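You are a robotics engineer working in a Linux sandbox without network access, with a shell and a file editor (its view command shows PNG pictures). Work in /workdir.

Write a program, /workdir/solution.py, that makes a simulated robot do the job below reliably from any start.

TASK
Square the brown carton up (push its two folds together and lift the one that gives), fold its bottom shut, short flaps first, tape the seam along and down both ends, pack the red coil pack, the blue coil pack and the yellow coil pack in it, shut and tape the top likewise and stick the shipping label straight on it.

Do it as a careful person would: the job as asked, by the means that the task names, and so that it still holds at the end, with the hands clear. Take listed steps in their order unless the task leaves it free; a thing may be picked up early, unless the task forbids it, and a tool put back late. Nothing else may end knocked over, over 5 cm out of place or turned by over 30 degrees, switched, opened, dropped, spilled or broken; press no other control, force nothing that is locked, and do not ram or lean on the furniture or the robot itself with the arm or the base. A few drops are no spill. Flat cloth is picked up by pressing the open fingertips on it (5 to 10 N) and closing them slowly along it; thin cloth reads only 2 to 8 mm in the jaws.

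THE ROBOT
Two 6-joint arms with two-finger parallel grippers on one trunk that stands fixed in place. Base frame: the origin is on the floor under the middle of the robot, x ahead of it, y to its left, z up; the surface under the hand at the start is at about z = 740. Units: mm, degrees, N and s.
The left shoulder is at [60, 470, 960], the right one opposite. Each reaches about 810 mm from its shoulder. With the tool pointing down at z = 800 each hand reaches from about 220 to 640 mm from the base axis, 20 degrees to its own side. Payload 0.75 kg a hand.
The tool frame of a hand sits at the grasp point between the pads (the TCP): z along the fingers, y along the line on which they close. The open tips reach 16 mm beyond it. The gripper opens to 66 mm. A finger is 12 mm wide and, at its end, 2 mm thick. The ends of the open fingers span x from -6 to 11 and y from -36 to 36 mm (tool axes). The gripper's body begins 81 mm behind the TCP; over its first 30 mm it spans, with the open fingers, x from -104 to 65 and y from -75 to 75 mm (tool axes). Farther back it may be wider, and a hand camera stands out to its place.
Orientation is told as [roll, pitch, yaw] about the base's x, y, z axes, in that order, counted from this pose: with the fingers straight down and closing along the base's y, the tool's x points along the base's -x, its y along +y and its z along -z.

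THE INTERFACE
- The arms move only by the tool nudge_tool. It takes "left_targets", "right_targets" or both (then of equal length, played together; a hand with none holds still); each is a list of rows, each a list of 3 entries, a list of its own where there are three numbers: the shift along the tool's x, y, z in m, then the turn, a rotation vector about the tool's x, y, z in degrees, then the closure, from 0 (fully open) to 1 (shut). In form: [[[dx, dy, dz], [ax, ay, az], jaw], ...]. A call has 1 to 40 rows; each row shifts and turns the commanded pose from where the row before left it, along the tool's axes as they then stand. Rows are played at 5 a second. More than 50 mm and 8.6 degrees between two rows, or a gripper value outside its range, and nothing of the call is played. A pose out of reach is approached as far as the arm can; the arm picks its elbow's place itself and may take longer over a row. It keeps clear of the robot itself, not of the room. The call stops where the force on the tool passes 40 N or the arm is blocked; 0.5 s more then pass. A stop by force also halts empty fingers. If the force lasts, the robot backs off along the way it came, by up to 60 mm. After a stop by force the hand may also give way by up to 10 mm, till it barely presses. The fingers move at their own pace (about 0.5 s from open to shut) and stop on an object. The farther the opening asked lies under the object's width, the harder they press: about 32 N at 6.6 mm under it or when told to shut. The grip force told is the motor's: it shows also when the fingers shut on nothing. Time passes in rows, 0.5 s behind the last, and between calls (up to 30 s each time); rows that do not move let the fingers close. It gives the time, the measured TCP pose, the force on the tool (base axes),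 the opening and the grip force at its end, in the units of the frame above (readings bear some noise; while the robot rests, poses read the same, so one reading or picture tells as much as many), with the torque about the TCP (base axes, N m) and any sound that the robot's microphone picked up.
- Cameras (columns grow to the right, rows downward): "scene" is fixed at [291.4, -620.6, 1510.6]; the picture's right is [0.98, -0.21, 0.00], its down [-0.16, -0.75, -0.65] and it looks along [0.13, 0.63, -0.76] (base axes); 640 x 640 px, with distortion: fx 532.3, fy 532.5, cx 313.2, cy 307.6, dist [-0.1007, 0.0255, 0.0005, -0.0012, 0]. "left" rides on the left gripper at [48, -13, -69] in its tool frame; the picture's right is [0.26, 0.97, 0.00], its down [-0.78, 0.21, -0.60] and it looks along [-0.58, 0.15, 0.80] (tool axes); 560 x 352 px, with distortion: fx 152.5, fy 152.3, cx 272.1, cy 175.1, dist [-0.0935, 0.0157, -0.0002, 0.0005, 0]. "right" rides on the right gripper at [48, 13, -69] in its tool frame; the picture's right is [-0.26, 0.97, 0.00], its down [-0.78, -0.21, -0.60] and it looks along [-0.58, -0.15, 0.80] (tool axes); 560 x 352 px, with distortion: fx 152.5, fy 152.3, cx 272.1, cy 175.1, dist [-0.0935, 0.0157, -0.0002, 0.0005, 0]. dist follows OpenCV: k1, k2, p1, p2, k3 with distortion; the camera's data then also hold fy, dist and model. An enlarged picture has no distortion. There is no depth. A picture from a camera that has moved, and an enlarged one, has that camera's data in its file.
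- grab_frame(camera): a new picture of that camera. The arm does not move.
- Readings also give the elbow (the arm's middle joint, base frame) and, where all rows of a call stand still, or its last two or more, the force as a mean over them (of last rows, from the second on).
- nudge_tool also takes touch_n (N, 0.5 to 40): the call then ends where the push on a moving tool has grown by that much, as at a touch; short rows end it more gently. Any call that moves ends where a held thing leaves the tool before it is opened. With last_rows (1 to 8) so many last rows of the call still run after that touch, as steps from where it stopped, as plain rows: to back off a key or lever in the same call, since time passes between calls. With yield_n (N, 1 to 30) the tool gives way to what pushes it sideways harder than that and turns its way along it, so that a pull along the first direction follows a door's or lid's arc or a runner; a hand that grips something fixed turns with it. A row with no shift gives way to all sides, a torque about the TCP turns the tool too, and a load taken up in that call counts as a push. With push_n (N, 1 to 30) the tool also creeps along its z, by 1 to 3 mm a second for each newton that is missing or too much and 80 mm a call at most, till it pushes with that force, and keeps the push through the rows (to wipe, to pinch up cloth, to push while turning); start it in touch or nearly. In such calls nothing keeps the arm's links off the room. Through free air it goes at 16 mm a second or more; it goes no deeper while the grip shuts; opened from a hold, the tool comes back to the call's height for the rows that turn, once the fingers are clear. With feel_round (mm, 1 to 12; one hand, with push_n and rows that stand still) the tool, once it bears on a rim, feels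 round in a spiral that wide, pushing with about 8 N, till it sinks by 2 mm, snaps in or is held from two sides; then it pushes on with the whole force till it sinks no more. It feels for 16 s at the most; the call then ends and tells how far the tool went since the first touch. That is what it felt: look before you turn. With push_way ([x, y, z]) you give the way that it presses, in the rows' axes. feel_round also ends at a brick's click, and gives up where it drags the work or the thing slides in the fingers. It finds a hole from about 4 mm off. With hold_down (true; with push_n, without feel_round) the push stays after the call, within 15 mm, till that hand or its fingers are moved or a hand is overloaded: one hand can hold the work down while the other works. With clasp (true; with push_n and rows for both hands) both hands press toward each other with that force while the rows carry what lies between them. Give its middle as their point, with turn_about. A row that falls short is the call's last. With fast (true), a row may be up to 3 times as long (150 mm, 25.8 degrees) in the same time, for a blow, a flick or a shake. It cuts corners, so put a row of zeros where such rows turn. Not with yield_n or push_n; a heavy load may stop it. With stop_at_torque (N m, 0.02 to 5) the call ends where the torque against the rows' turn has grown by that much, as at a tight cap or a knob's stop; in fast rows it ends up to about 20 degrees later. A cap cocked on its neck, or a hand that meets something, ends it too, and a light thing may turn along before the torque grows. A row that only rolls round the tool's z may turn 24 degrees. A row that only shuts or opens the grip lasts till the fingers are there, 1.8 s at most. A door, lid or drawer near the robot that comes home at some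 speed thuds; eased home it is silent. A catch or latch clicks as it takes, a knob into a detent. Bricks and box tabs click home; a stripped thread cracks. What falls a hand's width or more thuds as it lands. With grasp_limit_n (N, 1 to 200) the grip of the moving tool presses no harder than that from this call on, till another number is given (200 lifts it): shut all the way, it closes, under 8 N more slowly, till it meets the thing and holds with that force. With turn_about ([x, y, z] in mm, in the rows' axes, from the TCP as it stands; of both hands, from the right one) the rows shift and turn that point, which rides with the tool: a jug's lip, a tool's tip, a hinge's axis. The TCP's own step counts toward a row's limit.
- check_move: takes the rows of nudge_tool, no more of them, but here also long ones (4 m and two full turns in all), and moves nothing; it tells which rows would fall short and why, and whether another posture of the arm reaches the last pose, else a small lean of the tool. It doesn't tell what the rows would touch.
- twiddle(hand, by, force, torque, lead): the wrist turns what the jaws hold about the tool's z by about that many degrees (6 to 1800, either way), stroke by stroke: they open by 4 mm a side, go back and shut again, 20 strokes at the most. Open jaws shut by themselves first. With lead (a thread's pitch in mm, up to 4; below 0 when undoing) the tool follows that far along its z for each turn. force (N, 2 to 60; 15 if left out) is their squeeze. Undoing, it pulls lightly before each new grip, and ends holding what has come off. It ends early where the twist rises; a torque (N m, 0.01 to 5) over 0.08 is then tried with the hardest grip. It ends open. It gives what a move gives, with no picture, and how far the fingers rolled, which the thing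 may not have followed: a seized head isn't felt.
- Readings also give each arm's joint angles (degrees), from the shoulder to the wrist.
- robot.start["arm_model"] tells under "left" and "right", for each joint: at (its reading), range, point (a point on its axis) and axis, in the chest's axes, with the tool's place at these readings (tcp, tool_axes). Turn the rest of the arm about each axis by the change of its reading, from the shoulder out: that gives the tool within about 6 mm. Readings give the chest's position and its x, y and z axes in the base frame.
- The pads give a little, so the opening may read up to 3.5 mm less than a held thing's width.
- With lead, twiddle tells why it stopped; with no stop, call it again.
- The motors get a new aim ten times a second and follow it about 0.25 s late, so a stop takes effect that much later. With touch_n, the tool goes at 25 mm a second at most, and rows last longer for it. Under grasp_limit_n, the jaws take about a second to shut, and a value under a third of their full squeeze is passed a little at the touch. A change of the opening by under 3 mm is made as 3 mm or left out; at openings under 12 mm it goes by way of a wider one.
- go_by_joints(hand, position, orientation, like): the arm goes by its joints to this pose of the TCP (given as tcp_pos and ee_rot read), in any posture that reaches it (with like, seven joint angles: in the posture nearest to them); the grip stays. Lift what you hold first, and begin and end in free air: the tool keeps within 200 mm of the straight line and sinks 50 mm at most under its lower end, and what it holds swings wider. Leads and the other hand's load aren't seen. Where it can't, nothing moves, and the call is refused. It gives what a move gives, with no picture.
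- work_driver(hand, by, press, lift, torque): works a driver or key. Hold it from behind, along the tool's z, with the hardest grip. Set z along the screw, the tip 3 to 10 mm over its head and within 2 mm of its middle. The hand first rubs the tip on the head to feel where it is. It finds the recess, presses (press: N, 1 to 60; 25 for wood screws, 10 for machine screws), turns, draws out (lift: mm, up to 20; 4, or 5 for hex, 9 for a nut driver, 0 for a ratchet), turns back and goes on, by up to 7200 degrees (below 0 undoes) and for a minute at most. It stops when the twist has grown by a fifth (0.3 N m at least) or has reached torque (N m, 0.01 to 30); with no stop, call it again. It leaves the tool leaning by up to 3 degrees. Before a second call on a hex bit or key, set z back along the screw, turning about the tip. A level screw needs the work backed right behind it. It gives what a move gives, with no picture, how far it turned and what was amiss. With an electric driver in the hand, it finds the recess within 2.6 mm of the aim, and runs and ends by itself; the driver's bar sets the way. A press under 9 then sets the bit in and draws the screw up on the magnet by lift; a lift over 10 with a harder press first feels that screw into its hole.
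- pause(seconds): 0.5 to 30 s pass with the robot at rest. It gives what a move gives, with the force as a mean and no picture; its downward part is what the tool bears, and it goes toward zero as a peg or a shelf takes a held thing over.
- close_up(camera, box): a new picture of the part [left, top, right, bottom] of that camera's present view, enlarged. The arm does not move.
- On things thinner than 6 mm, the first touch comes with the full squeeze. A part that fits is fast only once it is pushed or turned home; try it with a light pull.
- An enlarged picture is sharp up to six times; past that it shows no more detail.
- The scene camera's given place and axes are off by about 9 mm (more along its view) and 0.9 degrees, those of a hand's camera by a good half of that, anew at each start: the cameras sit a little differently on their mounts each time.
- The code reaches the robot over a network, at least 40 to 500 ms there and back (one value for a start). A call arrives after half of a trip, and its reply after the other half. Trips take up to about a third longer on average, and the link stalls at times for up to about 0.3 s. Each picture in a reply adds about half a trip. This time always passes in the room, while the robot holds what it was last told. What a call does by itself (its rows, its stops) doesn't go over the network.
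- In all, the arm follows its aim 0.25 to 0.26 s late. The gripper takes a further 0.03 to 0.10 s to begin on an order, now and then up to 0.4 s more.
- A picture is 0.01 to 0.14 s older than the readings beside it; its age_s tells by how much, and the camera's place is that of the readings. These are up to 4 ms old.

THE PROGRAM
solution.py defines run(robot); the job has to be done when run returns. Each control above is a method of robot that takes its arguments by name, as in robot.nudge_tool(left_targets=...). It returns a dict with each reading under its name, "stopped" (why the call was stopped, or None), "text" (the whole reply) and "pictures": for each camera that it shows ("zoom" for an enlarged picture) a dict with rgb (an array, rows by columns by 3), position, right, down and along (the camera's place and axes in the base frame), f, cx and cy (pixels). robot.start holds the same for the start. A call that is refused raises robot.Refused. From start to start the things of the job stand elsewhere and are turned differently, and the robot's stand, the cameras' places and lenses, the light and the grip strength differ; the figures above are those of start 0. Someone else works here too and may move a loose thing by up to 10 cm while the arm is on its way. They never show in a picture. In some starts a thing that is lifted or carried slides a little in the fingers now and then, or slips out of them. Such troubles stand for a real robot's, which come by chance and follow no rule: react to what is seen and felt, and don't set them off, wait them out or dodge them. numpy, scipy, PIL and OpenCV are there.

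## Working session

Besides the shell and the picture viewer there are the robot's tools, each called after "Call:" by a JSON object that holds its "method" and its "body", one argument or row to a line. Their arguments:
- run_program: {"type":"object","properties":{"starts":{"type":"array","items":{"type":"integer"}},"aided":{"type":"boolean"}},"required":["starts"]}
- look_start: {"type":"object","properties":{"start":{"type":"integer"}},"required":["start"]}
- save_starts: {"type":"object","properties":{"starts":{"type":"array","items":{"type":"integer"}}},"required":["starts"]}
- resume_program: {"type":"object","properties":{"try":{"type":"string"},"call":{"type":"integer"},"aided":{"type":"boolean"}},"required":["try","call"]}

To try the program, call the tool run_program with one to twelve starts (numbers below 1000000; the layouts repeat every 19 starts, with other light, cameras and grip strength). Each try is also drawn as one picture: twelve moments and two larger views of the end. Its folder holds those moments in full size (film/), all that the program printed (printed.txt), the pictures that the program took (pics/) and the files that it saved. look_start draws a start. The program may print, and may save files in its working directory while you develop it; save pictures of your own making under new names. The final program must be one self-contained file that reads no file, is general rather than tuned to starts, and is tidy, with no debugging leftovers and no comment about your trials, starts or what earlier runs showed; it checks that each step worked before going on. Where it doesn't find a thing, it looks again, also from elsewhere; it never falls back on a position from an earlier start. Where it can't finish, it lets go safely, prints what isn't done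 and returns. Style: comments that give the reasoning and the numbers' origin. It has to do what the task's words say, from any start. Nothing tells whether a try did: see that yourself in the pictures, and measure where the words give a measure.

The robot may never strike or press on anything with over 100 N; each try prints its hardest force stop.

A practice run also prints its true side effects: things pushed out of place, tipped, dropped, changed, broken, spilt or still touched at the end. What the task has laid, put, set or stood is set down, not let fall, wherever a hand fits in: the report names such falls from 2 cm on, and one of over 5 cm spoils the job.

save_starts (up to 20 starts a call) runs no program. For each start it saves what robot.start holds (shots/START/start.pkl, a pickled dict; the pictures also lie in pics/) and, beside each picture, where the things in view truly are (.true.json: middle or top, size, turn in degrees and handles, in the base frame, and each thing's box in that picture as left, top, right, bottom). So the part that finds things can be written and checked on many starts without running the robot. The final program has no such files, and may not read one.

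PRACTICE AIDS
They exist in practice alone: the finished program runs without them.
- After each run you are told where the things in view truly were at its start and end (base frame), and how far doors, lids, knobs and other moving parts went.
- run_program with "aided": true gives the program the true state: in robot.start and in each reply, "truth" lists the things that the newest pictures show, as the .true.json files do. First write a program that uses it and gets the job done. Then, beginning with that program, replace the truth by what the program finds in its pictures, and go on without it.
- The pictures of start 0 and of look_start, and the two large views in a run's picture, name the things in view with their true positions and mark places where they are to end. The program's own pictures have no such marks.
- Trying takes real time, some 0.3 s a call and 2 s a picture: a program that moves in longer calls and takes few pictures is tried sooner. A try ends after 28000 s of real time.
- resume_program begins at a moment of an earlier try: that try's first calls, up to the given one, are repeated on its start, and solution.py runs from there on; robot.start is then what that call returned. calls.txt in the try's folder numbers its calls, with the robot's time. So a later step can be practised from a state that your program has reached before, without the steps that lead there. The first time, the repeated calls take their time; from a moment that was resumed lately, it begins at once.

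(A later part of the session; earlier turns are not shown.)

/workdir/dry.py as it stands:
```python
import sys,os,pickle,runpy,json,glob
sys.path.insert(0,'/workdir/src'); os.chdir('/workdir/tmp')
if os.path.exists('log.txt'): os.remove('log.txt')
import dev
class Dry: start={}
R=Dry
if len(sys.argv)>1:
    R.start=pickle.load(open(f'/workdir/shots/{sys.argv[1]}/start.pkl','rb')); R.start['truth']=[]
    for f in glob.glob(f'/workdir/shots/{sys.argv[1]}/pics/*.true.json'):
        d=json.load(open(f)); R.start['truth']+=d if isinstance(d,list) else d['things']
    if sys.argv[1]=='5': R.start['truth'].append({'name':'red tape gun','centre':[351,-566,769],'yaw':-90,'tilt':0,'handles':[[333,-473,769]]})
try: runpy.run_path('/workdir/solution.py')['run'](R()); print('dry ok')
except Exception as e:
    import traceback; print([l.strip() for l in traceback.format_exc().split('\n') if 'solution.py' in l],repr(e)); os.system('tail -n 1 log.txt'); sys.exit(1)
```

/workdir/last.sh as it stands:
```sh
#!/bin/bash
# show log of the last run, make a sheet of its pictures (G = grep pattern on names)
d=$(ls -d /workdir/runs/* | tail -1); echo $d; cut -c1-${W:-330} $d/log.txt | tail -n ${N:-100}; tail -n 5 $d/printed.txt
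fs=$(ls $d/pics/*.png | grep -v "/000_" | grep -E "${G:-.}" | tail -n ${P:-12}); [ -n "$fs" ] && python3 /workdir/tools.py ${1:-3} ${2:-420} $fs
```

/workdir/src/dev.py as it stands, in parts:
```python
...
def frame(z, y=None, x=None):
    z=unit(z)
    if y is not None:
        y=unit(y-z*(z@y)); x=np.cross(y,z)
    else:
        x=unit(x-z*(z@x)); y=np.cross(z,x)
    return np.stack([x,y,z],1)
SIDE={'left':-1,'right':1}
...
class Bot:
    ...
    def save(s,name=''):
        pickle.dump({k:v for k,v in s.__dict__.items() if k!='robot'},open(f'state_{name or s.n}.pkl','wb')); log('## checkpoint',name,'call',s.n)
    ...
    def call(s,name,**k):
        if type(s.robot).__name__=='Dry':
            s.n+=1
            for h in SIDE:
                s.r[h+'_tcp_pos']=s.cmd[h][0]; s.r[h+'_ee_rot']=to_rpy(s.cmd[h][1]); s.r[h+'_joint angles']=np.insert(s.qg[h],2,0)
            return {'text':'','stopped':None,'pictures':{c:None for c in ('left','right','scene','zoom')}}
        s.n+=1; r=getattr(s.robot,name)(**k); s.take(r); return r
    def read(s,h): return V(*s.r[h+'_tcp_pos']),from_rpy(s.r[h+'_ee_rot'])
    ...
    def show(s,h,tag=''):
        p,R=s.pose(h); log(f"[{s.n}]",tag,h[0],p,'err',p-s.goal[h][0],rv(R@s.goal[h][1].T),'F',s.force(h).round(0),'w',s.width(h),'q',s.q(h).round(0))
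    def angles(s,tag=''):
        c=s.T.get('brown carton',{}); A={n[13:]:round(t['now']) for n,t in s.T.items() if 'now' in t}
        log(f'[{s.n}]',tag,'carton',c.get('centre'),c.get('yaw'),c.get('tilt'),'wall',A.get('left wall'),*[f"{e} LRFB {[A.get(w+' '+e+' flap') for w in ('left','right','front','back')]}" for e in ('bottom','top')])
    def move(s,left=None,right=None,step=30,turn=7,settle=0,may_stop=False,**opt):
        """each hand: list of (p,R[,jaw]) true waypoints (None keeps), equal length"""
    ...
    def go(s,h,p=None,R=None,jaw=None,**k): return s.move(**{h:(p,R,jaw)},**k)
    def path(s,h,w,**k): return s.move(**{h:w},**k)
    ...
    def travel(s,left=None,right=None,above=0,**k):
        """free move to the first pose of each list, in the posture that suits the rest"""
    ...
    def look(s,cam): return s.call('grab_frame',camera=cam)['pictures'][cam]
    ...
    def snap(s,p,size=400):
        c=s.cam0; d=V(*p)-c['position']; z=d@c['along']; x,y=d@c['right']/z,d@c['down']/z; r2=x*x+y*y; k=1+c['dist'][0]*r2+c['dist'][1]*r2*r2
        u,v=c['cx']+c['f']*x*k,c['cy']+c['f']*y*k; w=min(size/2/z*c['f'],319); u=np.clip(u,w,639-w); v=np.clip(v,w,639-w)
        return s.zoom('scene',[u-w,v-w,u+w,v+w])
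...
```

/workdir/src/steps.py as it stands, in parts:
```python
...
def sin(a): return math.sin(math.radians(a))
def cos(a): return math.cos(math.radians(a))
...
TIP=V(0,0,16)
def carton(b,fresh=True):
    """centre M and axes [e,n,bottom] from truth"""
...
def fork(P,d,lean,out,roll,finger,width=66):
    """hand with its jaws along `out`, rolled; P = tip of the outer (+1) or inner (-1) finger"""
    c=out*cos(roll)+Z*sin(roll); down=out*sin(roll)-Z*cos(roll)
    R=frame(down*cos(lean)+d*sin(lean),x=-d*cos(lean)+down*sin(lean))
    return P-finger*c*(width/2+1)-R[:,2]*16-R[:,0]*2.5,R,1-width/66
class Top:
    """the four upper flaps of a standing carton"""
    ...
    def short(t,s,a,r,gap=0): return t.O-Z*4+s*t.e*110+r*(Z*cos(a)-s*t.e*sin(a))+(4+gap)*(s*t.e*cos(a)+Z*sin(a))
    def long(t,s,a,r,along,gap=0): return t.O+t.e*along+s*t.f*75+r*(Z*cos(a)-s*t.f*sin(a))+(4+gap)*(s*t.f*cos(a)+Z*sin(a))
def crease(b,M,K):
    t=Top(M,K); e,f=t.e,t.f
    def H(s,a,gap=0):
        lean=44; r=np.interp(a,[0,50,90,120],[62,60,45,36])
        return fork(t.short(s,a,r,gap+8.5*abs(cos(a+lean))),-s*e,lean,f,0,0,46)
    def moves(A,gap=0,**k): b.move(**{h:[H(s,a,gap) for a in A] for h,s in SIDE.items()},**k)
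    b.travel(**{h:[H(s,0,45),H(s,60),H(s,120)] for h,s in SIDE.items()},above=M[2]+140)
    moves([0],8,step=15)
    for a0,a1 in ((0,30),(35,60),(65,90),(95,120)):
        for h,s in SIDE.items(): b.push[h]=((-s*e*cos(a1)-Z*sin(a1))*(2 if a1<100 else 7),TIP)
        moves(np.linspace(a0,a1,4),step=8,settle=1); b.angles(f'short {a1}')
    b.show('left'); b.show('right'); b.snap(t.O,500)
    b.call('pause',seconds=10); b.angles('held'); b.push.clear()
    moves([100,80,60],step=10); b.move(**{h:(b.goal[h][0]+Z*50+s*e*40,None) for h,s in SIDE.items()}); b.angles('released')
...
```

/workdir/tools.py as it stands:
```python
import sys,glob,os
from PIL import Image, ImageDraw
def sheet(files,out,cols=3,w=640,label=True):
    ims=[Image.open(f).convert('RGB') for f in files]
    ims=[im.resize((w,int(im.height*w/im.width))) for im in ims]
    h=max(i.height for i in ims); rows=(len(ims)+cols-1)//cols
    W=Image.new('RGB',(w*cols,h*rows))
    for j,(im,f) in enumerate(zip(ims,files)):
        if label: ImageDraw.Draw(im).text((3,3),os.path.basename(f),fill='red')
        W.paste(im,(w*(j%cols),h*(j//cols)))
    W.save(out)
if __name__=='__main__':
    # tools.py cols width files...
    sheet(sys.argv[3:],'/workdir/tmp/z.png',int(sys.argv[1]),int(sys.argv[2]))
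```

```bash
cd /workdir && W=170 G="zoom|right" ./last.sh 3 500
```

```text
/workdir/runs/040_start5
resumed /workdir/runs/034_start5/state_stand.pkl 31
[34] short 30 carton [308.0, -112.0, 866.0] -93.0 90 wall 92 bottom LRFB [31, 27, 0, 0] top LRFB [0, 0, 1, 0]
[35] short 60 carton [308.0, -112.0, 866.0] -93.0 90 wall 92 bottom LRFB [67, 58, 0, 0] top LRFB [0, 0, 1, 0]
[36] short 90 carton [307.0, -112.0, 866.0] -93.0 90 wall 92 bottom LRFB [95, 87, 0, 0] top LRFB [0, 0, 2, 0]
[37] short 120 carton [308.0, -112.0, 866.0] -93.0 90 wall 92 bottom LRFB [126, 126, 0, 0] top LRFB [0, 0, 2, 0]
[37]  l [382.3 -33.  905.7] err [ -2.7  -1.9 -13.2] [ 0.6  0.8 -0.3] F [  2. -10.  15.] w 46.0 q [ 48.  34.  80.  46.  41. -72.]
[37]  r [ 378.5 -194.5  907.7] err [ -4.5   0.6 -11.1] [-0.3  0.9  0.7] F [ 4.  5. 14.] w 45.8 q [  23.   11.  118.   59.   49. -106.]
[39] held carton [307.0, -112.0, 866.0] -93.0 90 wall 92 bottom LRFB [126, 126, 0, 0] top LRFB [0, 0, 2, 0]
[41] released carton [308.0, -112.0, 866.0] -93.0 90 wall 92 bottom LRFB [76, 76, 0, 0] top LRFB [0, 0, 2, 0]
carton [ 384.4 -113.6  866.1] e [  -4. -100.    0.] bottom [  0.   0. 100.] 5 res 1.6
## checkpoint creased call 42
[47] anchor carton [310.0, -104.0, 872.0] -92.0 90 wall 91 bottom LRFB [129, 76, 0, 0] top LRFB [0, 0, 1, 0]
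[47]  l [366.4 -31.3 899.2] err [ -1.2   1.9 -15.8] [ 1.2  0.5 -0.2] F [  8. -11.  29.] w 0.0 q [ 49.  33.  84.  47.  40. -74.]
[48] straddle carton [310.0, -105.0, 872.0] -92.0 90 wall 91 bottom LRFB [129, 103, 0, 3] top LRFB [0, 0, 2, 0]
[48]  r [ 453.1 -183.5  948.2] err [1.2 0.2 1.9] [ 0.9  0.4 -1. ] F [ 3. -2. 12.] w 65.3 q [ 26.   8. 120. -94. -24.  32.]
[51] n 30 carton [303.0, -106.0, 870.0] -94.0 90 wall 92 bottom LRFB [128, 104, 0, 10] top LRFB [0, 0, 4, -3]
[52] n 10 carton [298.0, -105.0, 870.0] -95.0 90 wall 92 bottom LRFB [128, 104, 0, 16] top LRFB [0, 0, 6, -3]
[52]  r [ 415.8 -186.7  944.9] err [ 3.8 -4.6 -1.4] [ 0.7  0.9 -1.5] F [17.  2. -1.] w 66.0 q [ 29.   3. 127. -87. -22.  27.]
[54] left off carton [288.0, -95.0, 866.0] -98.0 90 wall 92 bottom LRFB [87, 96, 1, 8] top LRFB [0, 0, 6, -1]
[55] 75 carton [265.0, -93.0, 864.0] -97.0 85 wall 90 bottom LRFB [77, 97, 1, 4] top LRFB [0, 0, 6, -1]
[57] far shut carton [249.0, -101.0, 876.0] -94.0 94 wall 87 bottom LRFB [77, 116, 0, 4] top LRFB [0, 0, 1, 5]
[57]  r [ 403.3 -187.7  909.3] err [ -7.4  -5.6 -30.1] [-2.3  3.8 -0.1] F [-9. -6.  6.] w 2.9 q [  23.   15.  111. -127.  -50.   83.]
[61] near 60 carton [258.0, -86.0, 891.0] -100.0 100 wall 87 bottom LRFB [77, 116, 0, 3] top LRFB [0, 0, 1, 7]
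[62] near shut carton [266.0, -77.0, 893.0] -104.0 102 wall 87 bottom LRFB [136, 117, 0, 1] top LRFB [0, 0, 1, 12]
[62]  l [386.5 -34.9 898.7] err [  0.2   6.6 -41.9] [ 3.6  0.8 -1. ] F [ 2. -4. 17.] w 65.5 q [ 50.  39.  68.  27.  53. -56.]
[63] note: stopped in row 3 (right hand): the force on the tool passed its limit at 40 N (the readings are from after the stop); the commanded pose is now the measured on
                                                   ~~~~~~^^^^^^^^^^^^^^^^^^^^^
  File "/workdir/src/dev.py", line 157, in move
    if not may_stop: raise RuntimeError('stopped')
                     ^^^^^^^^^^^^^^^^^^^^^^^^^^^^^
RuntimeError: stopped
```

```bash
cd /workdir
python3 - <<'E'
s=open('/workdir/src/steps.py').read()
i=s.index('def crease(b,M,K):')
s=s[:i]+'''def crease(b,M,K,tests=((120,10),)):
    t=Top(M,K); e,f=t.e,t.f
    def H(s,a,gap=0):
        lean=44; r=np.interp(a,[0,50,90,120],[62,60,45,36])
        return fork(t.short(s,a,r,gap+8.5*abs(cos(a+lean))),-s*e,lean,f,0,0,46)
    def moves(A,gap=0,**k): b.move(**{h:[H(s,a,gap) for a in A] for h,s in SIDE.items()},**k)
    b.travel(**{h:[H(s,0,45),H(s,60),H(s,120)] for h,s in SIDE.items()},above=M[2]+140)
    moves([0],8,step=15); a0=0
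    for a1,T in tests:
        for h,s in SIDE.items(): b.push[h]=((-s*e*cos(a1)-Z*sin(a1))*(2 if a1<100 else 5),TIP)
        moves(np.linspace(a0,a1,8),step=8,settle=1); b.angles(f'short {a1}')
        b.call('pause',seconds=T); b.push.clear(); a0=a1*.3
        moves(np.linspace(a1,a0,5),8,step=12); b.angles(f'released after {T}')
    b.move(**{h:(b.goal[h][0]+Z*50+s*e*60,None) for h,s in SIDE.items()}); b.angles('released')
def pinch(t,side,end,a,back=0,w=0,lean=55):
    u=Z*cos(a)-side*t.f*sin(a); R=frame(-u*cos(lean)-end*t.e*sin(lean),x=end*t.e*cos(lean)-u*sin(lean))
    return t.long(side,a,63,end*100,-2)-R[:,2]*back,R,1-w/66
def fold(b,M,K):
    t=Top(M,K); e,f,O=t.e,t.f,t.O
    W=lambda z,w=66: (O-f*5+Z*(z+16),frame(-Z,x=-f),1-w/66)
    b.travel(left=[W(90,50),W(-20)],right=[pinch(t,1,1,0,60,50),pinch(t,1,1,0),pinch(t,1,1,35),pinch(t,1,1,70)],above=M[2]+140)
    b.go('left',*W(12,50),step=15); b.go('left',*W(12),settle=2); b.angles('in')
    b.push['left']=(-Z*2,TIP)
    for z in (0,-10,-18): b.go('left',*W(z),step=4,settle=1); b.angles(f'wedge {z}'); b.show('left')
    b.snap(O,500); b.look('left')
    b.go('right',*pinch(t,1,1,0,0,50),step=12); b.go('right',*pinch(t,1,1,0),settle=3); b.show('right')
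    b.push['right']=(-Z*3,TIP)
    for a0,a1 in ((0,20),(25,40),(45,60)): b.path('right',[pinch(t,1,1,a) for a in np.linspace(a0,a1,4)],step=6,turn=3); b.angles(f'far {a1}')
    b.show('right'); b.snap(O,500)
    del b.push['left']; b.go('left',*W(-18,40)); b.go('left',*W(100,40),step=15); b.angles('wedge out')
    b.path('right',[pinch(t,1,1,a) for a in (65,70,75)],step=6,turn=3); b.angles('far 75')
    b.travel(left=[pinch(t,-1,-1,0,60,50),pinch(t,-1,-1,0),pinch(t,-1,-1,35),pinch(t,-1,-1,75)],above=M[2]+140)
    b.go('left',*pinch(t,-1,-1,0,0,50),step=12); b.go('left',*pinch(t,-1,-1,0),settle=3); b.push['left']=(-Z*3,TIP)
    b.path('left',[pinch(t,-1,-1,a) for a in range(5,76,10)],step=6,turn=3); b.angles('near 75'); b.snap(O,500)
    b.call('pause',seconds=10); b.push.clear()
    for w in ((55,0,0),(48,0,25),(48,60,25)): b.move(left=pinch(t,-1,-1,*w),right=pinch(t,1,1,*w),step=10,settle=1)
    b.angles('released'); b.snap(O,500)
'''
open('/workdir/src/steps.py','w').write(s)
E
cat > solution.py <<'E'
import sys; sys.path.insert(0,'/workdir/src')
from steps import *
def run(robot):
    b=Bot(robot,'/workdir/runs/034_start5/state_stand.pkl'); M,K=b.extra['pose']
    crease(b,M,K,((20,15),(40,15),(65,15),(90,2),(90,15),(120,5),(120,30))); M,K=carton(b); b.save('creased')
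    fold(b,M,K); M,K=carton(b); b.save('shut')
E
python3 dry.py
```

```text
!! no posture left []
["try: runpy.run_path('/workdir/solution.py')['run'](R()); print('dry ok')", 'File "/workdir/solution.py", line 6, in run'] RuntimeError('posture')
```

Call:
{"method": "resume_program", "body": {
  "try": "034_start5",
  "call": 31,
  "aided": true
}}

```text
start 5: the program crashed; ended at 219 s after 25 calls; force stops 0; side effects: none; picture: runs/041_start5/film.png
truly, at the start (base frame, mm): brown carton middle [412.0, -144.0, 742.0], turned -83.0 degrees; red coil pack middle [423.0, 302.0, 766.0], turned -88.0 degrees; brown carton inside top [368.0, -150.0, 819.0], turned -83.0 degrees; blue coil pack middle [425.0, 214.0, 766.0], turned -90.0 degrees; yellow coil pack middle [426.0, 126.0, 766.0], turned -87.0 degrees; shipping label middle [619.0, -307.0, 815.0], turned -84.0 degrees; grey pack tray middle [425.0, 214.0, 747.0], turned -89.0 degrees; brown carton front bottom flap middle [324.0, -156.0, 742.0], turned to 0.0 degrees (shut 90.0, open 0.0); brown carton left bottom flap middle [324.0, -121.0, 749.0], turned to 0.0 degrees (shut 90.0, open 0.0); brown carton left wall middle [408.0, -110.0, 749.0], turned to 2.0 degrees (shut 90.0, open 0.0); brown carton back bottom flap middle [344.0, -305.0, 751.0], turned to 0.2 degrees (shut 90.0, open 0.0); brown carton back wall middle [432.0, -293.0, 751.0], turned to 178.0 degrees (shut 90.0, open 0.0); blue work shirt middle [625.0, 288.0, 784.0], its own corners (two of the hem, then the upper outer ends) [[533.0, 280.0, 743.0], [636.0, 306.0, 742.0], [545.0, 164.0, 752.0], [558.0, 347.0, 741.0]], the middle of its top edge [734.0, 257.0, 745.0], 12% lying open; brown carton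 right wall middle [436.0, -328.0, 744.0], turned to 2.0 degrees (shut 90.0, open 0.0); brown carton left top flap middle [492.0, -99.0, 749.0], turned to 0.0 degrees (shut 90.0, open 0.0); brown carton front top flap middle [501.0, -133.0, 742.0], turned to 0.0 degrees (shut 90.0, open 0.0)
truly, at the end (base frame, mm): brown carton middle [310.0, -115.0, 866.0], turned -92.0 degrees; red coil pack middle [423.0, 302.0, 766.0], turned -88.0 degrees; brown carton inside top [387.0, -118.0, 911.0], turned -92.0 degrees; blue coil pack middle [425.0, 214.0, 766.0], turned -90.0 degrees; yellow coil pack middle [426.0, 126.0, 766.0], turned -87.0 degrees; shipping label middle [619.0, -307.0, 815.0], turned -84.0 degrees; brown carton left bottom flap middle [391.0, -41.0, 923.0], turned to 75.6 degrees (shut 90.0, open 0.0); brown carton right bottom flap middle [383.0, -191.0, 922.0], turned to 76.1 degrees (shut 90.0, open 0.0); brown carton left wall middle [392.0, -4.0, 866.0], turned to 91.3 degrees (shut 90.0, open 0.0); brown carton right wall middle [383.0, -228.0, 866.0], turned to 91.3 degrees (shut 90.0, open 0.0); brown carton front bottom flap middle [310.0, -115.0, 955.0], turned to -0.1 degrees (shut 90.0, open 0.0); brown carton back bottom flap middle [465.0, -118.0, 955.0], turned to -0.7 degrees (shut 90.0, open 0.0); brown carton back wall middle [464.0, -117.0, 866.0], turned to 88.7 degrees (shut 90.0, open 0.0); brown carton left top flap middle [392.0, -4.0, 782.0], turned to -0.0 degrees (shut 90.0, open 0.0); brown carton right top flap middle [383.0, -228.0, 782.0], turned to -0.0 degrees (shut 90.0, open 0.0); brown carton front top flap middle [312.0, -115.0, 778.0], turned to 2.4 degrees (shut 90.0, open 0.0)
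truly, parts that move: brown carton front bottom flap turns from 90 (shut) to 0 (open) degrees: 0 at the start, -0.1 to 0.1 on the way, -0.1 at the end; brown carton left bottom flap turns from 90 (shut) to 0 (open) degrees: 0 at the start, 0 to 126.6 on the way, 75.6 at the end; brown carton left wall turns from 90 (shut) to 0 (open) degrees: 2 at the start, 2 to 94.7 on the way, 91.3 at the end; brown carton back bottom flap turns from 90 (shut) to 0 (open) degrees: 0.2 at the start, -0.8 to 0.3 on the way, -0.7 at the end; brown carton back wall turns from 90 (shut) to 0 (open) degrees: 178 at the start, 85.3 to 178 on the way, 88.7 at the end; brown carton right wall turns from 90 (shut) to 0 (open) degrees: 2 at the start, 2 to 94.7 on the way, 91.3 at the end; brown carton left top flap turns from 90 (shut) to 0 (open) degrees: 0 at the start, 0 to 0 on the way, -0 at the end; brown carton front top flap turns from 90 (shut) to 0 (open) degrees: 0 at the start, 0 to 3 on the way, 2.4 at the end
Traceback (most recent call last):
  File "solution.py", line 6, in run
    fold(b,M,K); M,K=carton(b); b.save('shut')
    ~~~~^^^^^^^
  File "/workdir/src/steps.py", line 86, in fold
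    b.travel(left=[W(90,50),W(-20)],right=[pinch(t,1,1,0,60,50),pinch(t,1,1,0),pinch(t,1,1,35),pinch(t,1,1,70)],above=M[2]+140)
    ~~~~~~~~^^^^^^^^^^^^^^^^^^^^^^^^^^^^^^^^^^^^^^^^^^^^^^^^^^^^^^^^^^^^^^^^^^^^^^^^^^^^^^^^^^^^^^^^^^^^^^^^^^^^^^^^^^^^^^^^^^^
  File "/workdir/src/dev.py", line 175, in travel
    if not c or max(a for a,_ in c)<-8: log('!! no posture',h,[(round(a),q) for a,q in c]); raise RuntimeError('posture')
                                                                                            ^^^^^^^^^^^^^^^^^^^^^^^^^^^^^
RuntimeError: posture
```

```bash
cd /workdir && W=130 G="zoom|left" ./last.sh 3 450
```

```text
/workdir/runs/041_start5
resumed /workdir/runs/034_start5/state_stand.pkl 31
[34] short 20 carton [308.0, -112.0, 866.0] -93.0 90 wall 92 bottom LRFB [19, 16, 0, 0] top LRFB [0, 0, 1, 0]
[36] released after 15 carton [308.0, -112.0, 866.0] -93.0 90 wall 92 bottom LRFB [9, 6, 0, 0] top LRFB [0, 0, 2, 0]
[37] short 40 carton [308.0, -112.0, 866.0] -93.0 90 wall 92 bottom LRFB [44, 37, 0, 0] top LRFB [0, 0, 2, 0]
[39] released after 15 carton [308.0, -112.0, 866.0] -93.0 90 wall 92 bottom LRFB [25, 21, 0, 0] top LRFB [0, 0, 2, 0]
[40] short 65 carton [311.0, -114.0, 866.0] -93.0 90 wall 92 bottom LRFB [73, 65, 0, 0] top LRFB [0, 0, 1, 0]
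[42] released after 15 carton [309.0, -114.0, 866.0] -93.0 90 wall 92 bottom LRFB [44, 39, 0, 0] top LRFB [0, 0, 2, 0]
[43] short 90 carton [311.0, -115.0, 866.0] -93.0 90 wall 92 bottom LRFB [96, 86, 0, 0] top LRFB [0, 0, 1, 0]
[45] released after 2 carton [310.0, -115.0, 866.0] -93.0 90 wall 92 bottom LRFB [54, 48, 0, 0] top LRFB [0, 0, 1, 0]
[46] short 90 carton [311.0, -116.0, 866.0] -93.0 90 wall 92 bottom LRFB [98, 87, 0, -1] top LRFB [0, 0, 1, 0]
[48] released after 15 carton [311.0, -116.0, 866.0] -93.0 90 wall 92 bottom LRFB [62, 53, 0, -1] top LRFB [0, 0, 2, 0]
[49] short 120 carton [310.0, -115.0, 867.0] -93.0 90 wall 92 bottom LRFB [127, 126, 0, -1] top LRFB [0, 0, 2, 0]
[51] released after 5 carton [310.0, -115.0, 866.0] -93.0 90 wall 92 bottom LRFB [75, 74, 0, -1] top LRFB [0, 0, 2, 0]
[52] short 120 carton [311.0, -115.0, 867.0] -93.0 90 wall 92 bottom LRFB [126, 126, 0, -1] top LRFB [0, 0, 2, 0]
[54] released after 30 carton [310.0, -115.0, 866.0] -92.0 90 wall 91 bottom LRFB [76, 76, 0, -1] top LRFB [0, 0, 2, 0]
[55] released carton [310.0, -115.0, 866.0] -92.0 90 wall 91 bottom LRFB [76, 76, 0, -1] top LRFB [0, 0, 2, 0]
carton [ 387.2 -116.4  866.1] e [  -3. -100.    0.] bottom [  0.   0. 100.] 5 res 1.8
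## checkpoint creased call 56
!! no posture left []
    ~~~~~~~~^^^^^^^^^^^^^^^^^^^^^^^^^^^^^^^^^^^^^^^^^^^^^^^^^^^^^^^^^^^^^^^^^^^^^^^^^^^^^^^^^^^^^^^^^^^^^^^^^^^^^^^^^^^^^^^^^^^
  File "/workdir/src/dev.py", line 175, in travel
    if not c or max(a for a,_ in c)<-8: log('!! no posture',h,[(round(a),q) for a,q in c]); raise RuntimeError('posture')
                                                                                            ^^^^^^^^^^^^^^^^^^^^^^^^^^^^^
RuntimeError: posture
```

```bash
cd /workdir
python3 - <<'E'
s=open('/workdir/src/steps.py').read()
i=s.index('def fold(b,M,K):')
s=s[:i]+'''def fold(b,M,K):
    t=Top(M,K); e,f,O=t.e,t.f,t.O
    W=lambda z,w=66: (O-f*5+Z*(z+16),frame(-Z,x=-f),1-w/66)
    FAR=lambda *a: pinch(t,1,-1,*a); NEAR=lambda *a: pinch(t,-1,1,*a)
    b.travel(right=[W(90,50),W(-20)],left=[FAR(0,60,50),FAR(0),FAR(35),FAR(70)],above=M[2]+140)
    b.go('right',*W(12,50),step=15); b.go('right',*W(12),settle=2); b.angles('in')
    b.push['right']=(-Z*2,TIP)
    for z in (0,-10,-18): b.go('right',*W(z),step=4,settle=1); b.angles(f'wedge {z}'); b.show('right')
    b.snap(O,500); b.look('right')
    b.go('left',*FAR(0,0,50),step=12); b.go('left',*FAR(0),settle=3); b.show('left')
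    b.push['left']=(-Z*3,TIP)
    for a0,a1 in ((0,20),(25,40),(45,60)): b.path('left',[FAR(a) for a in np.linspace(a0,a1,4)],step=6,turn=3); b.angles(f'far {a1}')
    b.show('left'); b.snap(O,500)
    del b.push['right']; b.go('right',*W(-18,40)); b.go('right',*W(100,40),step=15); b.angles('wedge out')
    b.path('left',[FAR(a) for a in (65,70,75)],step=6,turn=3); b.angles('far 75')
    b.travel(right=[NEAR(0,60,50),NEAR(0),NEAR(35),NEAR(75)],above=M[2]+140)
    b.go('right',*NEAR(0,0,50),step=12); b.go('right',*NEAR(0),settle=3); b.push['right']=(-Z*3,TIP)
    b.path('right',[NEAR(a) for a in range(5,76,10)],step=6,turn=3); b.angles('near 75'); b.snap(O,500)
    b.call('pause',seconds=6); b.push.clear()
    for w in ((55,0,0),(46,0,25),(46,60,25)): b.move(left=FAR(*w),right=NEAR(*w),step=10,settle=1)
    b.angles('released'); b.snap(O,500)
'''
open('/workdir/src/steps.py','w').write(s)
E
cat > solution.py <<'E'
import sys; sys.path.insert(0,'/workdir/src')
from steps import *
def run(robot):
    b=Bot(robot,'/workdir/runs/041_start5/state_creased.pkl'); M,K=b.extra['pose']
    fold(b,M,K); M,K=carton(b); b.save('shut')
E
python3 dry.py
```

```text
dry ok
```

Call:
{"method": "resume_program", "body": {
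  "try": "041_start5",
  "call": 56,
  "aided": true
}}

```text
start 5: the program ran to its end; ended at 288 s after 30 calls; force stops 0; side effects: none; picture: runs/042_start5/film.png
truly, at the start (base frame, mm): brown carton middle [412.0, -144.0, 742.0], turned -83.0 degrees; red coil pack middle [423.0, 302.0, 766.0], turned -88.0 degrees; brown carton inside top [368.0, -150.0, 819.0], turned -83.0 degrees; blue coil pack middle [425.0, 214.0, 766.0], turned -90.0 degrees; yellow coil pack middle [426.0, 126.0, 766.0], turned -87.0 degrees; shipping label middle [619.0, -307.0, 815.0], turned -84.0 degrees; grey pack tray middle [425.0, 214.0, 747.0], turned -89.0 degrees; brown carton front bottom flap middle [324.0, -156.0, 742.0], turned to 0.0 degrees (shut 90.0, open 0.0); brown carton left bottom flap middle [324.0, -121.0, 749.0], turned to 0.0 degrees (shut 90.0, open 0.0); brown carton left wall middle [408.0, -110.0, 749.0], turned to 2.0 degrees (shut 90.0, open 0.0); brown carton back bottom flap middle [344.0, -305.0, 751.0], turned to 0.2 degrees (shut 90.0, open 0.0); brown carton back wall middle [432.0, -293.0, 751.0], turned to 178.0 degrees (shut 90.0, open 0.0); blue work shirt middle [625.0, 288.0, 784.0], its own corners (two of the hem, then the upper outer ends) [[533.0, 280.0, 743.0], [636.0, 306.0, 742.0], [545.0, 164.0, 752.0], [558.0, 347.0, 741.0]], the middle of its top edge [734.0, 257.0, 745.0], 12% lying open; brown carton right wall middle [436.0, -328.0, 744.0], turned to 2.0 degrees (shut 90.0, open 0.0); brown carton left top flap middle [492.0, -99.0, 749.0], turned to 0.0 degrees (shut 90.0, open 0.0); brown carton front top flap middle [501.0, -133.0, 742.0], turned to 0.0 degrees (shut 90.0, open 0.0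)
truly, at the end (base frame, mm): brown carton middle [310.0, -116.0, 866.0], turned -91.0 degrees; red coil pack middle [423.0, 302.0, 766.0], turned -88.0 degrees; blue coil pack middle [425.0, 214.0, 766.0], turned -90.0 degrees; yellow coil pack middle [426.0, 126.0, 766.0], turned -87.0 degrees; shipping label middle [619.0, -307.0, 815.0], turned -84.0 degrees; brown carton left bottom flap middle [388.0, -44.0, 916.0], turned to 86.3 degrees (shut 90.0, open 0.0); brown carton right bottom flap middle [385.0, -191.0, 915.0], turned to 86.9 degrees (shut 90.0, open 0.0); brown carton left wall middle [389.0, -6.0, 866.0], turned to 89.6 degrees (shut 90.0, open 0.0); brown carton right wall middle [384.0, -229.0, 866.0], turned to 89.6 degrees (shut 90.0, open 0.0); brown carton back bottom flap middle [436.0, -119.0, 944.0], turned to 46.1 degrees (shut 90.0, open 0.0); brown carton front bottom flap middle [333.0, -116.0, 948.0], turned to 36.6 degrees (shut 90.0, open 0.0); brown carton back wall middle [463.0, -119.0, 866.0], turned to 90.4 degrees (shut 90.0, open 0.0); brown carton left top flap middle [389.0, -6.0, 782.0], turned to -0.0 degrees (shut 90.0, open 0.0); brown carton right top flap middle [384.0, -229.0, 782.0], turned to -0.0 degrees (shut 90.0, open 0.0); brown carton back top flap middle [463.0, -119.0, 778.0], turned to 0.1 degrees (shut 90.0, open 0.0); brown carton front top flap middle [310.0, -116.0, 778.0], turned to 1.1 degrees (shut 90.0, open 0.0)
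truly, parts that move: brown carton front bottom flap turns from 90 (shut) to 0 (open) degrees: 0 at the start, -1.5 to 65.9 on the way, 36.6 at the end; brown carton left bottom flap turns from 90 (shut) to 0 (open) degrees: 0 at the start, 0 to 126.6 on the way, 86.3 at the end; brown carton left wall turns from 90 (shut) to 0 (open) degrees: 2 at the start, 2 to 94.7 on the way, 89.6 at the end; brown carton back bottom flap turns from 90 (shut) to 0 (open) degrees: 0.2 at the start, -0.8 to 80.3 on the way, 46.1 at the end; brown carton back wall turns from 90 (shut) to 0 (open) degrees: 178 at the start, 85.3 to 178 on the way, 90.4 at the end; brown carton right wall turns from 90 (shut) to 0 (open) degrees: 2 at the start, 2 to 94.7 on the way, 89.6 at the end; brown carton left top flap turns from 90 (shut) to 0 (open) degrees: 0 at the start, 0 to 0 on the way, -0 at the end; brown carton front top flap turns from 90 (shut) to 0 (open) degrees: 0 at the start, 0 to 4.8 on the way, 1.1 at the end
```

```bash
cd /workdir && W=130 G="zoom|right" ./last.sh 3 450
```

```text
/workdir/runs/042_start5
resumed /workdir/runs/041_start5/state_creased.pkl 56
[60] in carton [310.0, -115.0, 866.0] -92.0 90 wall 91 bottom LRFB [76, 76, 0, -1] top LRFB [0, 0, 2, 0]
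[61] wedge 0 carton [310.0, -115.0, 866.0] -92.0 90 wall 91 bottom LRFB [84, 84, 0, -1] top LRFB [0, 0, 2, 0]
[61]  r [ 381.8 -115.8  928.6] err [-0.4  0.4 -4.5] [-0.6  0.1 -0.2] F [3. 2. 9.] w 61.9 q [48. 27. 77. -0. 77. 50.]
[62] wedge -10 carton [310.0, -114.0, 866.0] -93.0 90 wall 91 bottom LRFB [94, 94, 0, -1] top LRFB [0, 0, 2, 0]
[62]  r [ 381.6 -116.1  915.1] err [-0.6  0.1 -8. ] [-1.1  0.5 -0. ] F [3. 3. 6.] w 61.4 q [48. 28. 78. -0. 75. 50.]
[63] wedge -18 carton [310.0, -114.0, 866.0] -93.0 90 wall 91 bottom LRFB [101, 101, 0, -1] top LRFB [0, 0, 2, 0]
[63]  r [ 381.1 -116.4  905.8] err [-1.1 -0.2 -9.3] [-1.1  0.6 -0.1] F [1. 2. 5.] w 63.2 q [48. 29. 79. -0. 74. 50.]
[67]  l [468.9 -18.5 973.9] err [ 1.6  0.4 -6.2] [0.5 0.2 0. ] F [-8.  8.  2.] w 2.6 q [  38.   39.   64. -125.  -53.  101.]
[68] far 20 carton [310.0, -114.0, 867.0] -93.0 90 wall 91 bottom LRFB [103, 103, 0, 18] top LRFB [0, 0, 2, -1]
[69] far 40 carton [310.0, -115.0, 866.0] -93.0 90 wall 91 bottom LRFB [103, 103, 0, 40] top LRFB [0, 0, 2, -1]
[70] far 60 carton [310.0, -115.0, 868.0] -92.0 90 wall 90 bottom LRFB [105, 106, 0, 55] top LRFB [0, 0, 3, -1]
[70]  l [420.6 -14.2 949.1] err [ 8.8  2.9 -1.2] [-0.7  0.9  1.3] F [ 7. -3. 14.] w 3.4 q [ 50.  26. 104. -21. -26. -47.]
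[73] wedge out carton [311.0, -115.0, 867.0] -91.0 90 wall 89 bottom LRFB [87, 88, -1, 61] top LRFB [0, 0, 4, -2]
[74] far 75 carton [310.0, -116.0, 866.0] -91.0 90 wall 90 bottom LRFB [89, 89, -1, 77] top LRFB [0, 0, 4, -2]
[79] near 75 carton [309.0, -116.0, 866.0] -91.0 90 wall 90 bottom LRFB [89, 89, 66, 80] top LRFB [0, 0, 5, -2]
[84] released carton [310.0, -116.0, 866.0] -91.0 90 wall 90 bottom LRFB [86, 87, 37, 46] top LRFB [0, 0, 5, 0]
carton [ 386.6 -117.4  866.1] e [  -2. -100.    0.] bottom [  0.   0. 100.] 5 res 0.6
## checkpoint shut call 86
```

View /workdir/tmp/z.png

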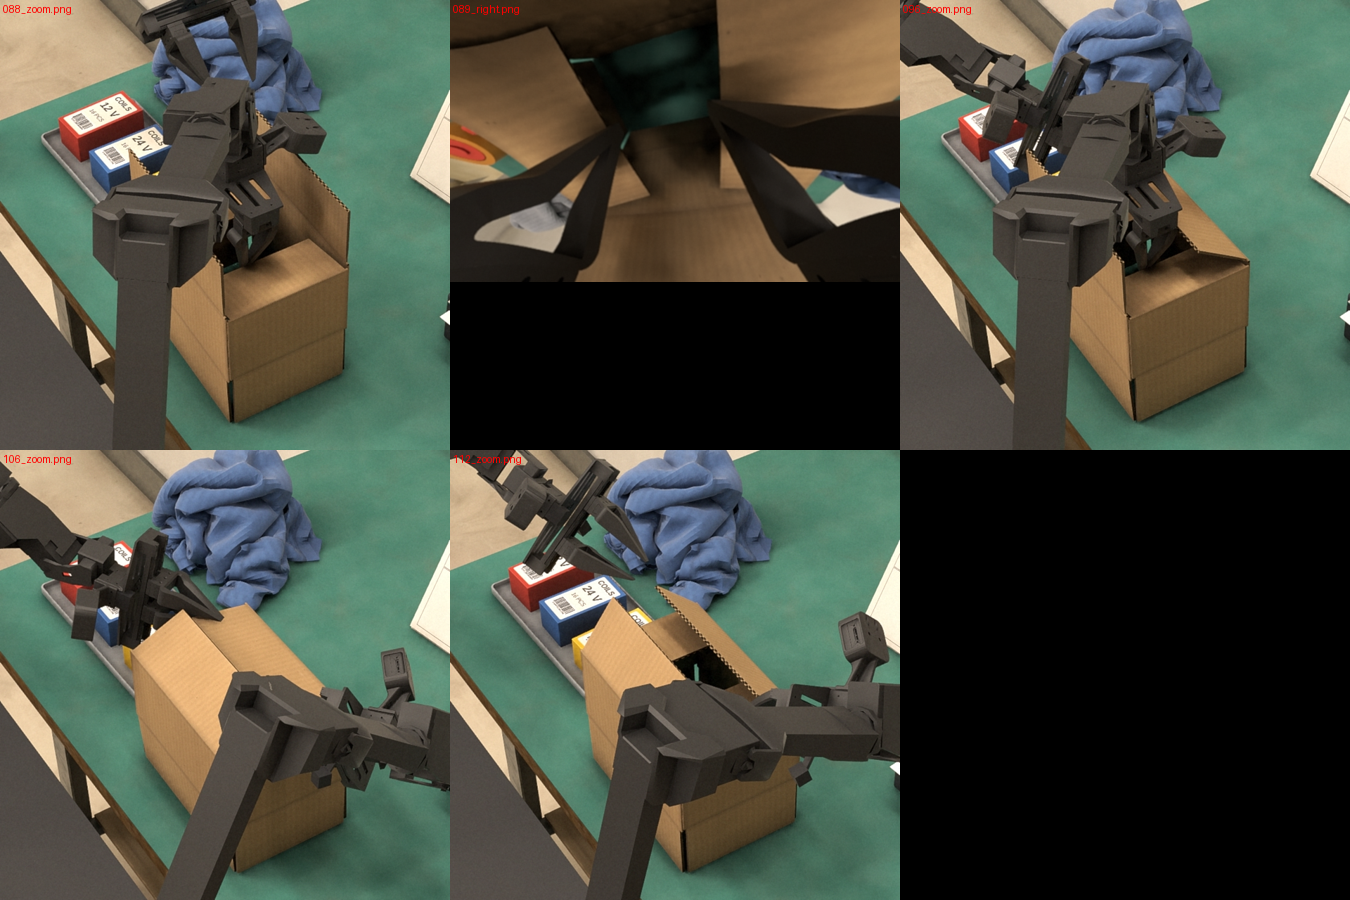

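```bash
cd /workdir
ls runs/*/pics/*zoom.png | awk -F/ '{print $2}' | uniq -c | head -40 | tr '\n' ' '; ls tmp | head -50 | tr '\n' ' '; cat src/vis.py
```

```text
      6 002_start0       4 003_start10       4 003_start4       4 003_start5       1 004_start0       3 005_start5       2 006_start5       1 008_start5       3 009_start5       3 010_start5       5 011_start5       1 012_start5       3 013_start5       3 016_start5       4 017_start5       1 018_start5       1 019_start5       5 020_start5       5 021_start5       4 022_start5       3 023_start5       3 024_start5       1 027_start5       1 028_start5       1 030_start5       1 032_start5       1 034_start5       1 035_start5       1 037_start5       1 039_start5       4 040_start5       4 042_start5 a.py all0.png all1.png all2.png cal1.py cal2.py log.txt rec.pkl state_110.pkl state_72.pkl state_80.pkl state_above.pkl state_creased.pkl state_hard.pkl state_laid.pkl state_long.pkl state_pinch.pkl state_short.pkl state_shut.pkl state_sole.pkl state_sq.pkl state_stand.pkl z.png import cv2, numpy as np, math
from dev import *
class Cam:
    def __init__(s,pic,pos=None,R=None):
        s.rgb=pic.get('rgb'); s.pos=V(*pic['position']) if pos is None else pos
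        if R is None:
            R=np.stack([pic['right'],pic['down'],pic['along']],1); u,_,vt=np.linalg.svd(R); R=u@vt
        s.R=R; s.f=V(pic['f'],pic.get('fy',pic['f'])); s.c=V(pic['cx'],pic['cy']); s.d=np.array(pic.get('dist',[0]*5),float); s.pic=pic
    def at(s,pos,R): return Cam(s.pic,pos,R)
    def project(s,P):
        Q=(np.asarray(P,float)-s.pos)@s.R; z=np.maximum(Q[...,2],1e-3); x,y=Q[...,0]/z,Q[...,1]/z; r2=x*x+y*y
        bad=r2>9; r2=np.minimum(r2,9)
        k1,k2,p1,p2,k3=s.d; k=1+r2*(k1+r2*(k2+r2*k3))
        uv=np.stack([x*k+2*p1*x*y+p2*(r2+2*x*x),y*k+p1*(r2+2*y*y)+2*p2*x*y],-1)*s.f+s.c
        uv[bad]=-1e4
        return uv
    def rays(s,uv):
        uv=np.asarray(uv,float); K=np.array([[s.f[0],0,s.c[0]],[0,s.f[1],s.c[1]],[0,0,1]])
        xy=cv2.undistortPointsIter(uv.reshape(-1,1,2),K,s.d,None,None,(3,30,1e-6)).reshape(uv.shape)
        return np.concatenate([xy,np.ones(uv.shape[:-1]+(1,))],-1)@s.R.T
    def on_plane(s,uv,z):
        d=s.rays(uv); return s.pos+d*((z-s.pos[2])/d[...,2])[...,None]
    def top(s,x0,x1,y0,y1,z,res=1.0):
        """rectified view from above: rows = -x, columns = -y"""
        xs=np.arange(x1,x0,-res); ys=np.arange(y1,y0,-res); P=np.stack(np.broadcast_arrays(xs[:,None],ys[None,:],z),-1)
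        uv=s.project(P).astype(np.float32); return cv2.remap(s.rgb,uv[...,0],uv[...,1],cv2.INTER_LINEAR)
def draw(cam,segs,im=None,col=(255,0,255),k=2):
    if im is None: im=cv2.resize(cam.rgb,None,fx=k,fy=k,interpolation=cv2.INTER_CUBIC)
    for a,b in segs:
        uv=cam.project(np.linspace(a,b,20)); uv=uv[uv[:,0]>-1e3]
        if len(uv)>1: cv2.polylines(im,[(((uv+0.5)*k-0.5)*16).astype(np.int32)],False,col,1,cv2.LINE_AA,4)
    return im
def save(ims,cols=2,out='/workdir/tmp/z.png'):
    h=max(i.shape[0] for i in ims); w=max(i.shape[1] for i in ims); rows=(len(ims)+cols-1)//cols
    W=np.zeros((h*rows,w*cols,3),np.uint8)
    for j,i in enumerate(ims):
        if i.ndim==2: i=np.dstack([i]*3)
        W[h*(j//cols):h*(j//cols)+i.shape[0],w*(j%cols):w*(j%cols)+i.shape[1]]=i
    cv2.imwrite(out,W[...,::-1])
CAL={(5,'left'):(V(-11.36,1.6,6.45,-.19,-.39,-.05),V(.47,.13,-.3,-1.47,.38,1.18)),(5,'right'):(V(-4.39,-.31,4.73,-.22,-.84,-3.19),V(-.65,-.03,.22,1.84,-.89,-2.5)),
     (15,'left'):(V(-6.16,4.14,3.35,.04,-.3,1.1),V(-.29,-.11,.07,1.35,-.43,-3.3)),(15,'right'):(V(4.59,-.2,-3.41,-.52,.21,.07),V(.43,.21,-.3,-.28,-.4,-1.05))}
def truecam(pic,h,r,start=5):
    p=V(*r[h+'_tcp_pos']); R=from_rpy(r[h+'_ee_rot']); q=ik(h,p,R,np.delete(V(*r[h+'_joint angles']),2))[0]; cam=Cam(pic); m,off=CAL[start,h]
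    p1,R1=fk(h,q+off); return cam.at(p1+R1@(R.T@(cam.pos-p)+m[:3]),R1@rm(m[3:])@R.T@cam.R)
def rect(cam,O,a,b,ra,rb,res=0.5,grid=20):
    A=np.arange(ra[0],ra[1],res); B=np.arange(rb[1],rb[0],-res); P=O+A[None,:,None]*a+B[:,None,None]*b
    uv=cam.project(P).astype(np.float32); im=cv2.remap(cam.rgb,uv[...,0],uv[...,1],cv2.INTER_CUBIC)
    if grid:
        for x in range(int(math.ceil(ra[0]/grid))*grid,int(ra[1]),grid):
            i=int((x-ra[0])/res); im[::3,i]=(255,255,0); cv2.putText(im,str(x),(i+1,10),0,0.33,(255,255,255))
        for y in range(int(math.ceil((rb[0]+1)/grid))*grid,int(rb[1]),grid):
            j=int((rb[1]-y)/res); im[j,::3]=(255,255,0); cv2.putText(im,str(y),(1,j-1),0,0.33,(255,255,255))
    return im
```

```bash
cd /workdir && python3 tools.py 3 500 runs/002_start0/pics/*zoom.png
```

```text
(no output)
```

View /workdir/tmp/z.png

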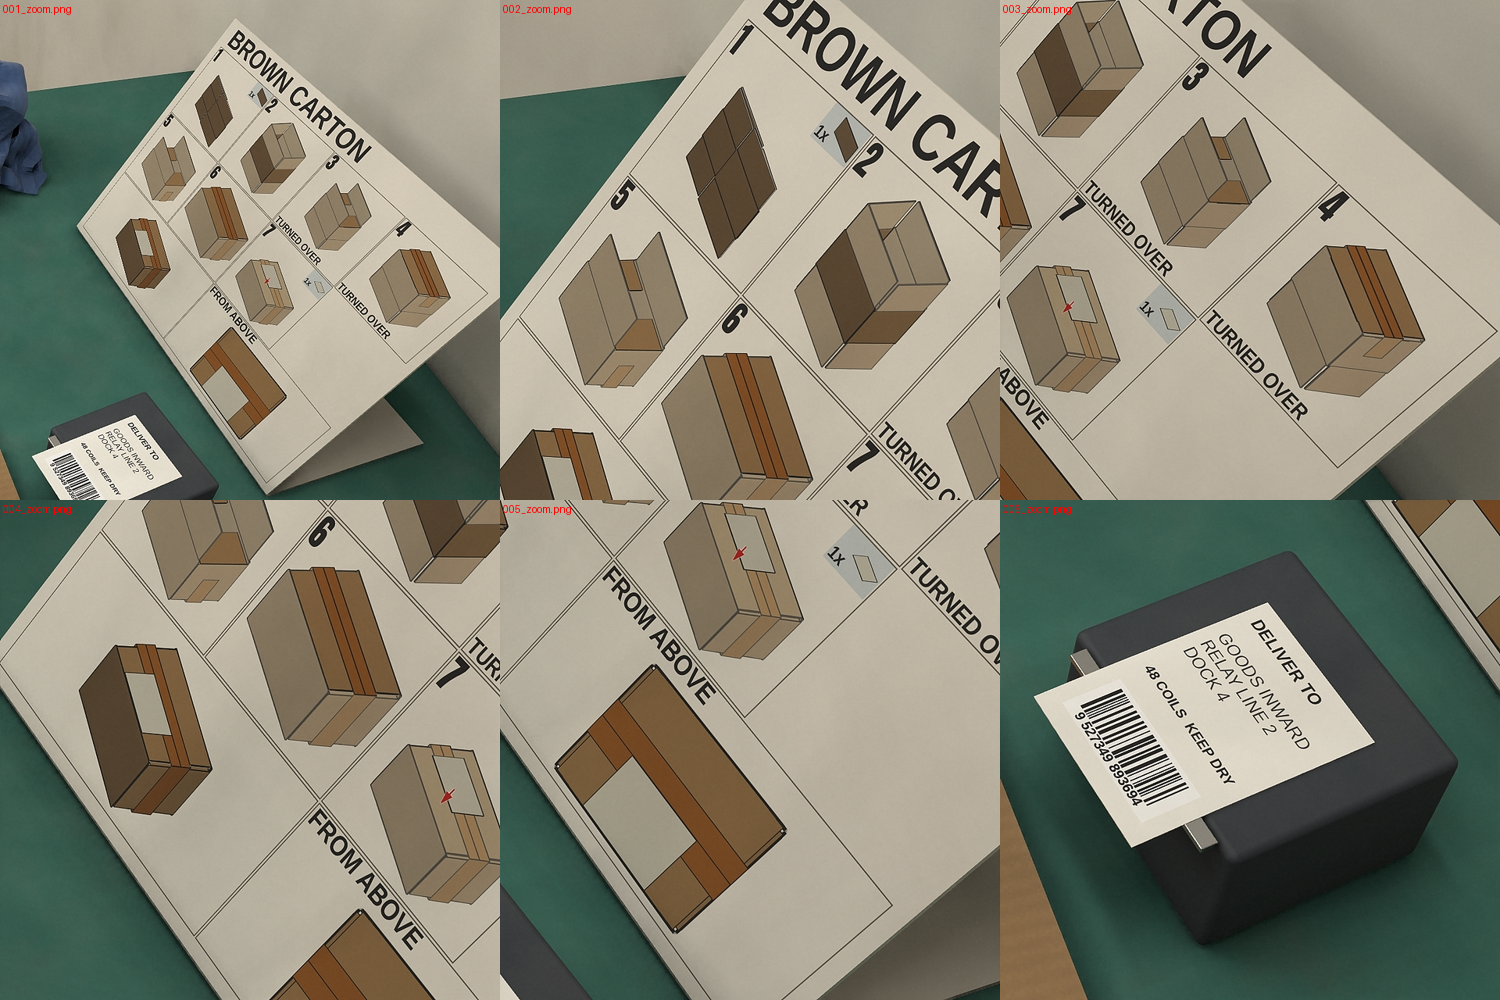

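```bash
cd /workdir && python3 tools.py 3 500 runs/004_start0/pics/*zoom.png $(ls runs/022_start5/pics/*zoom.png | head -2)  $(ls runs/017_start5/pics/*zoom.png | tail -2) $(ls runs/003_start5/pics/*zoom.png | head -1)
```

```text
(no output)
```

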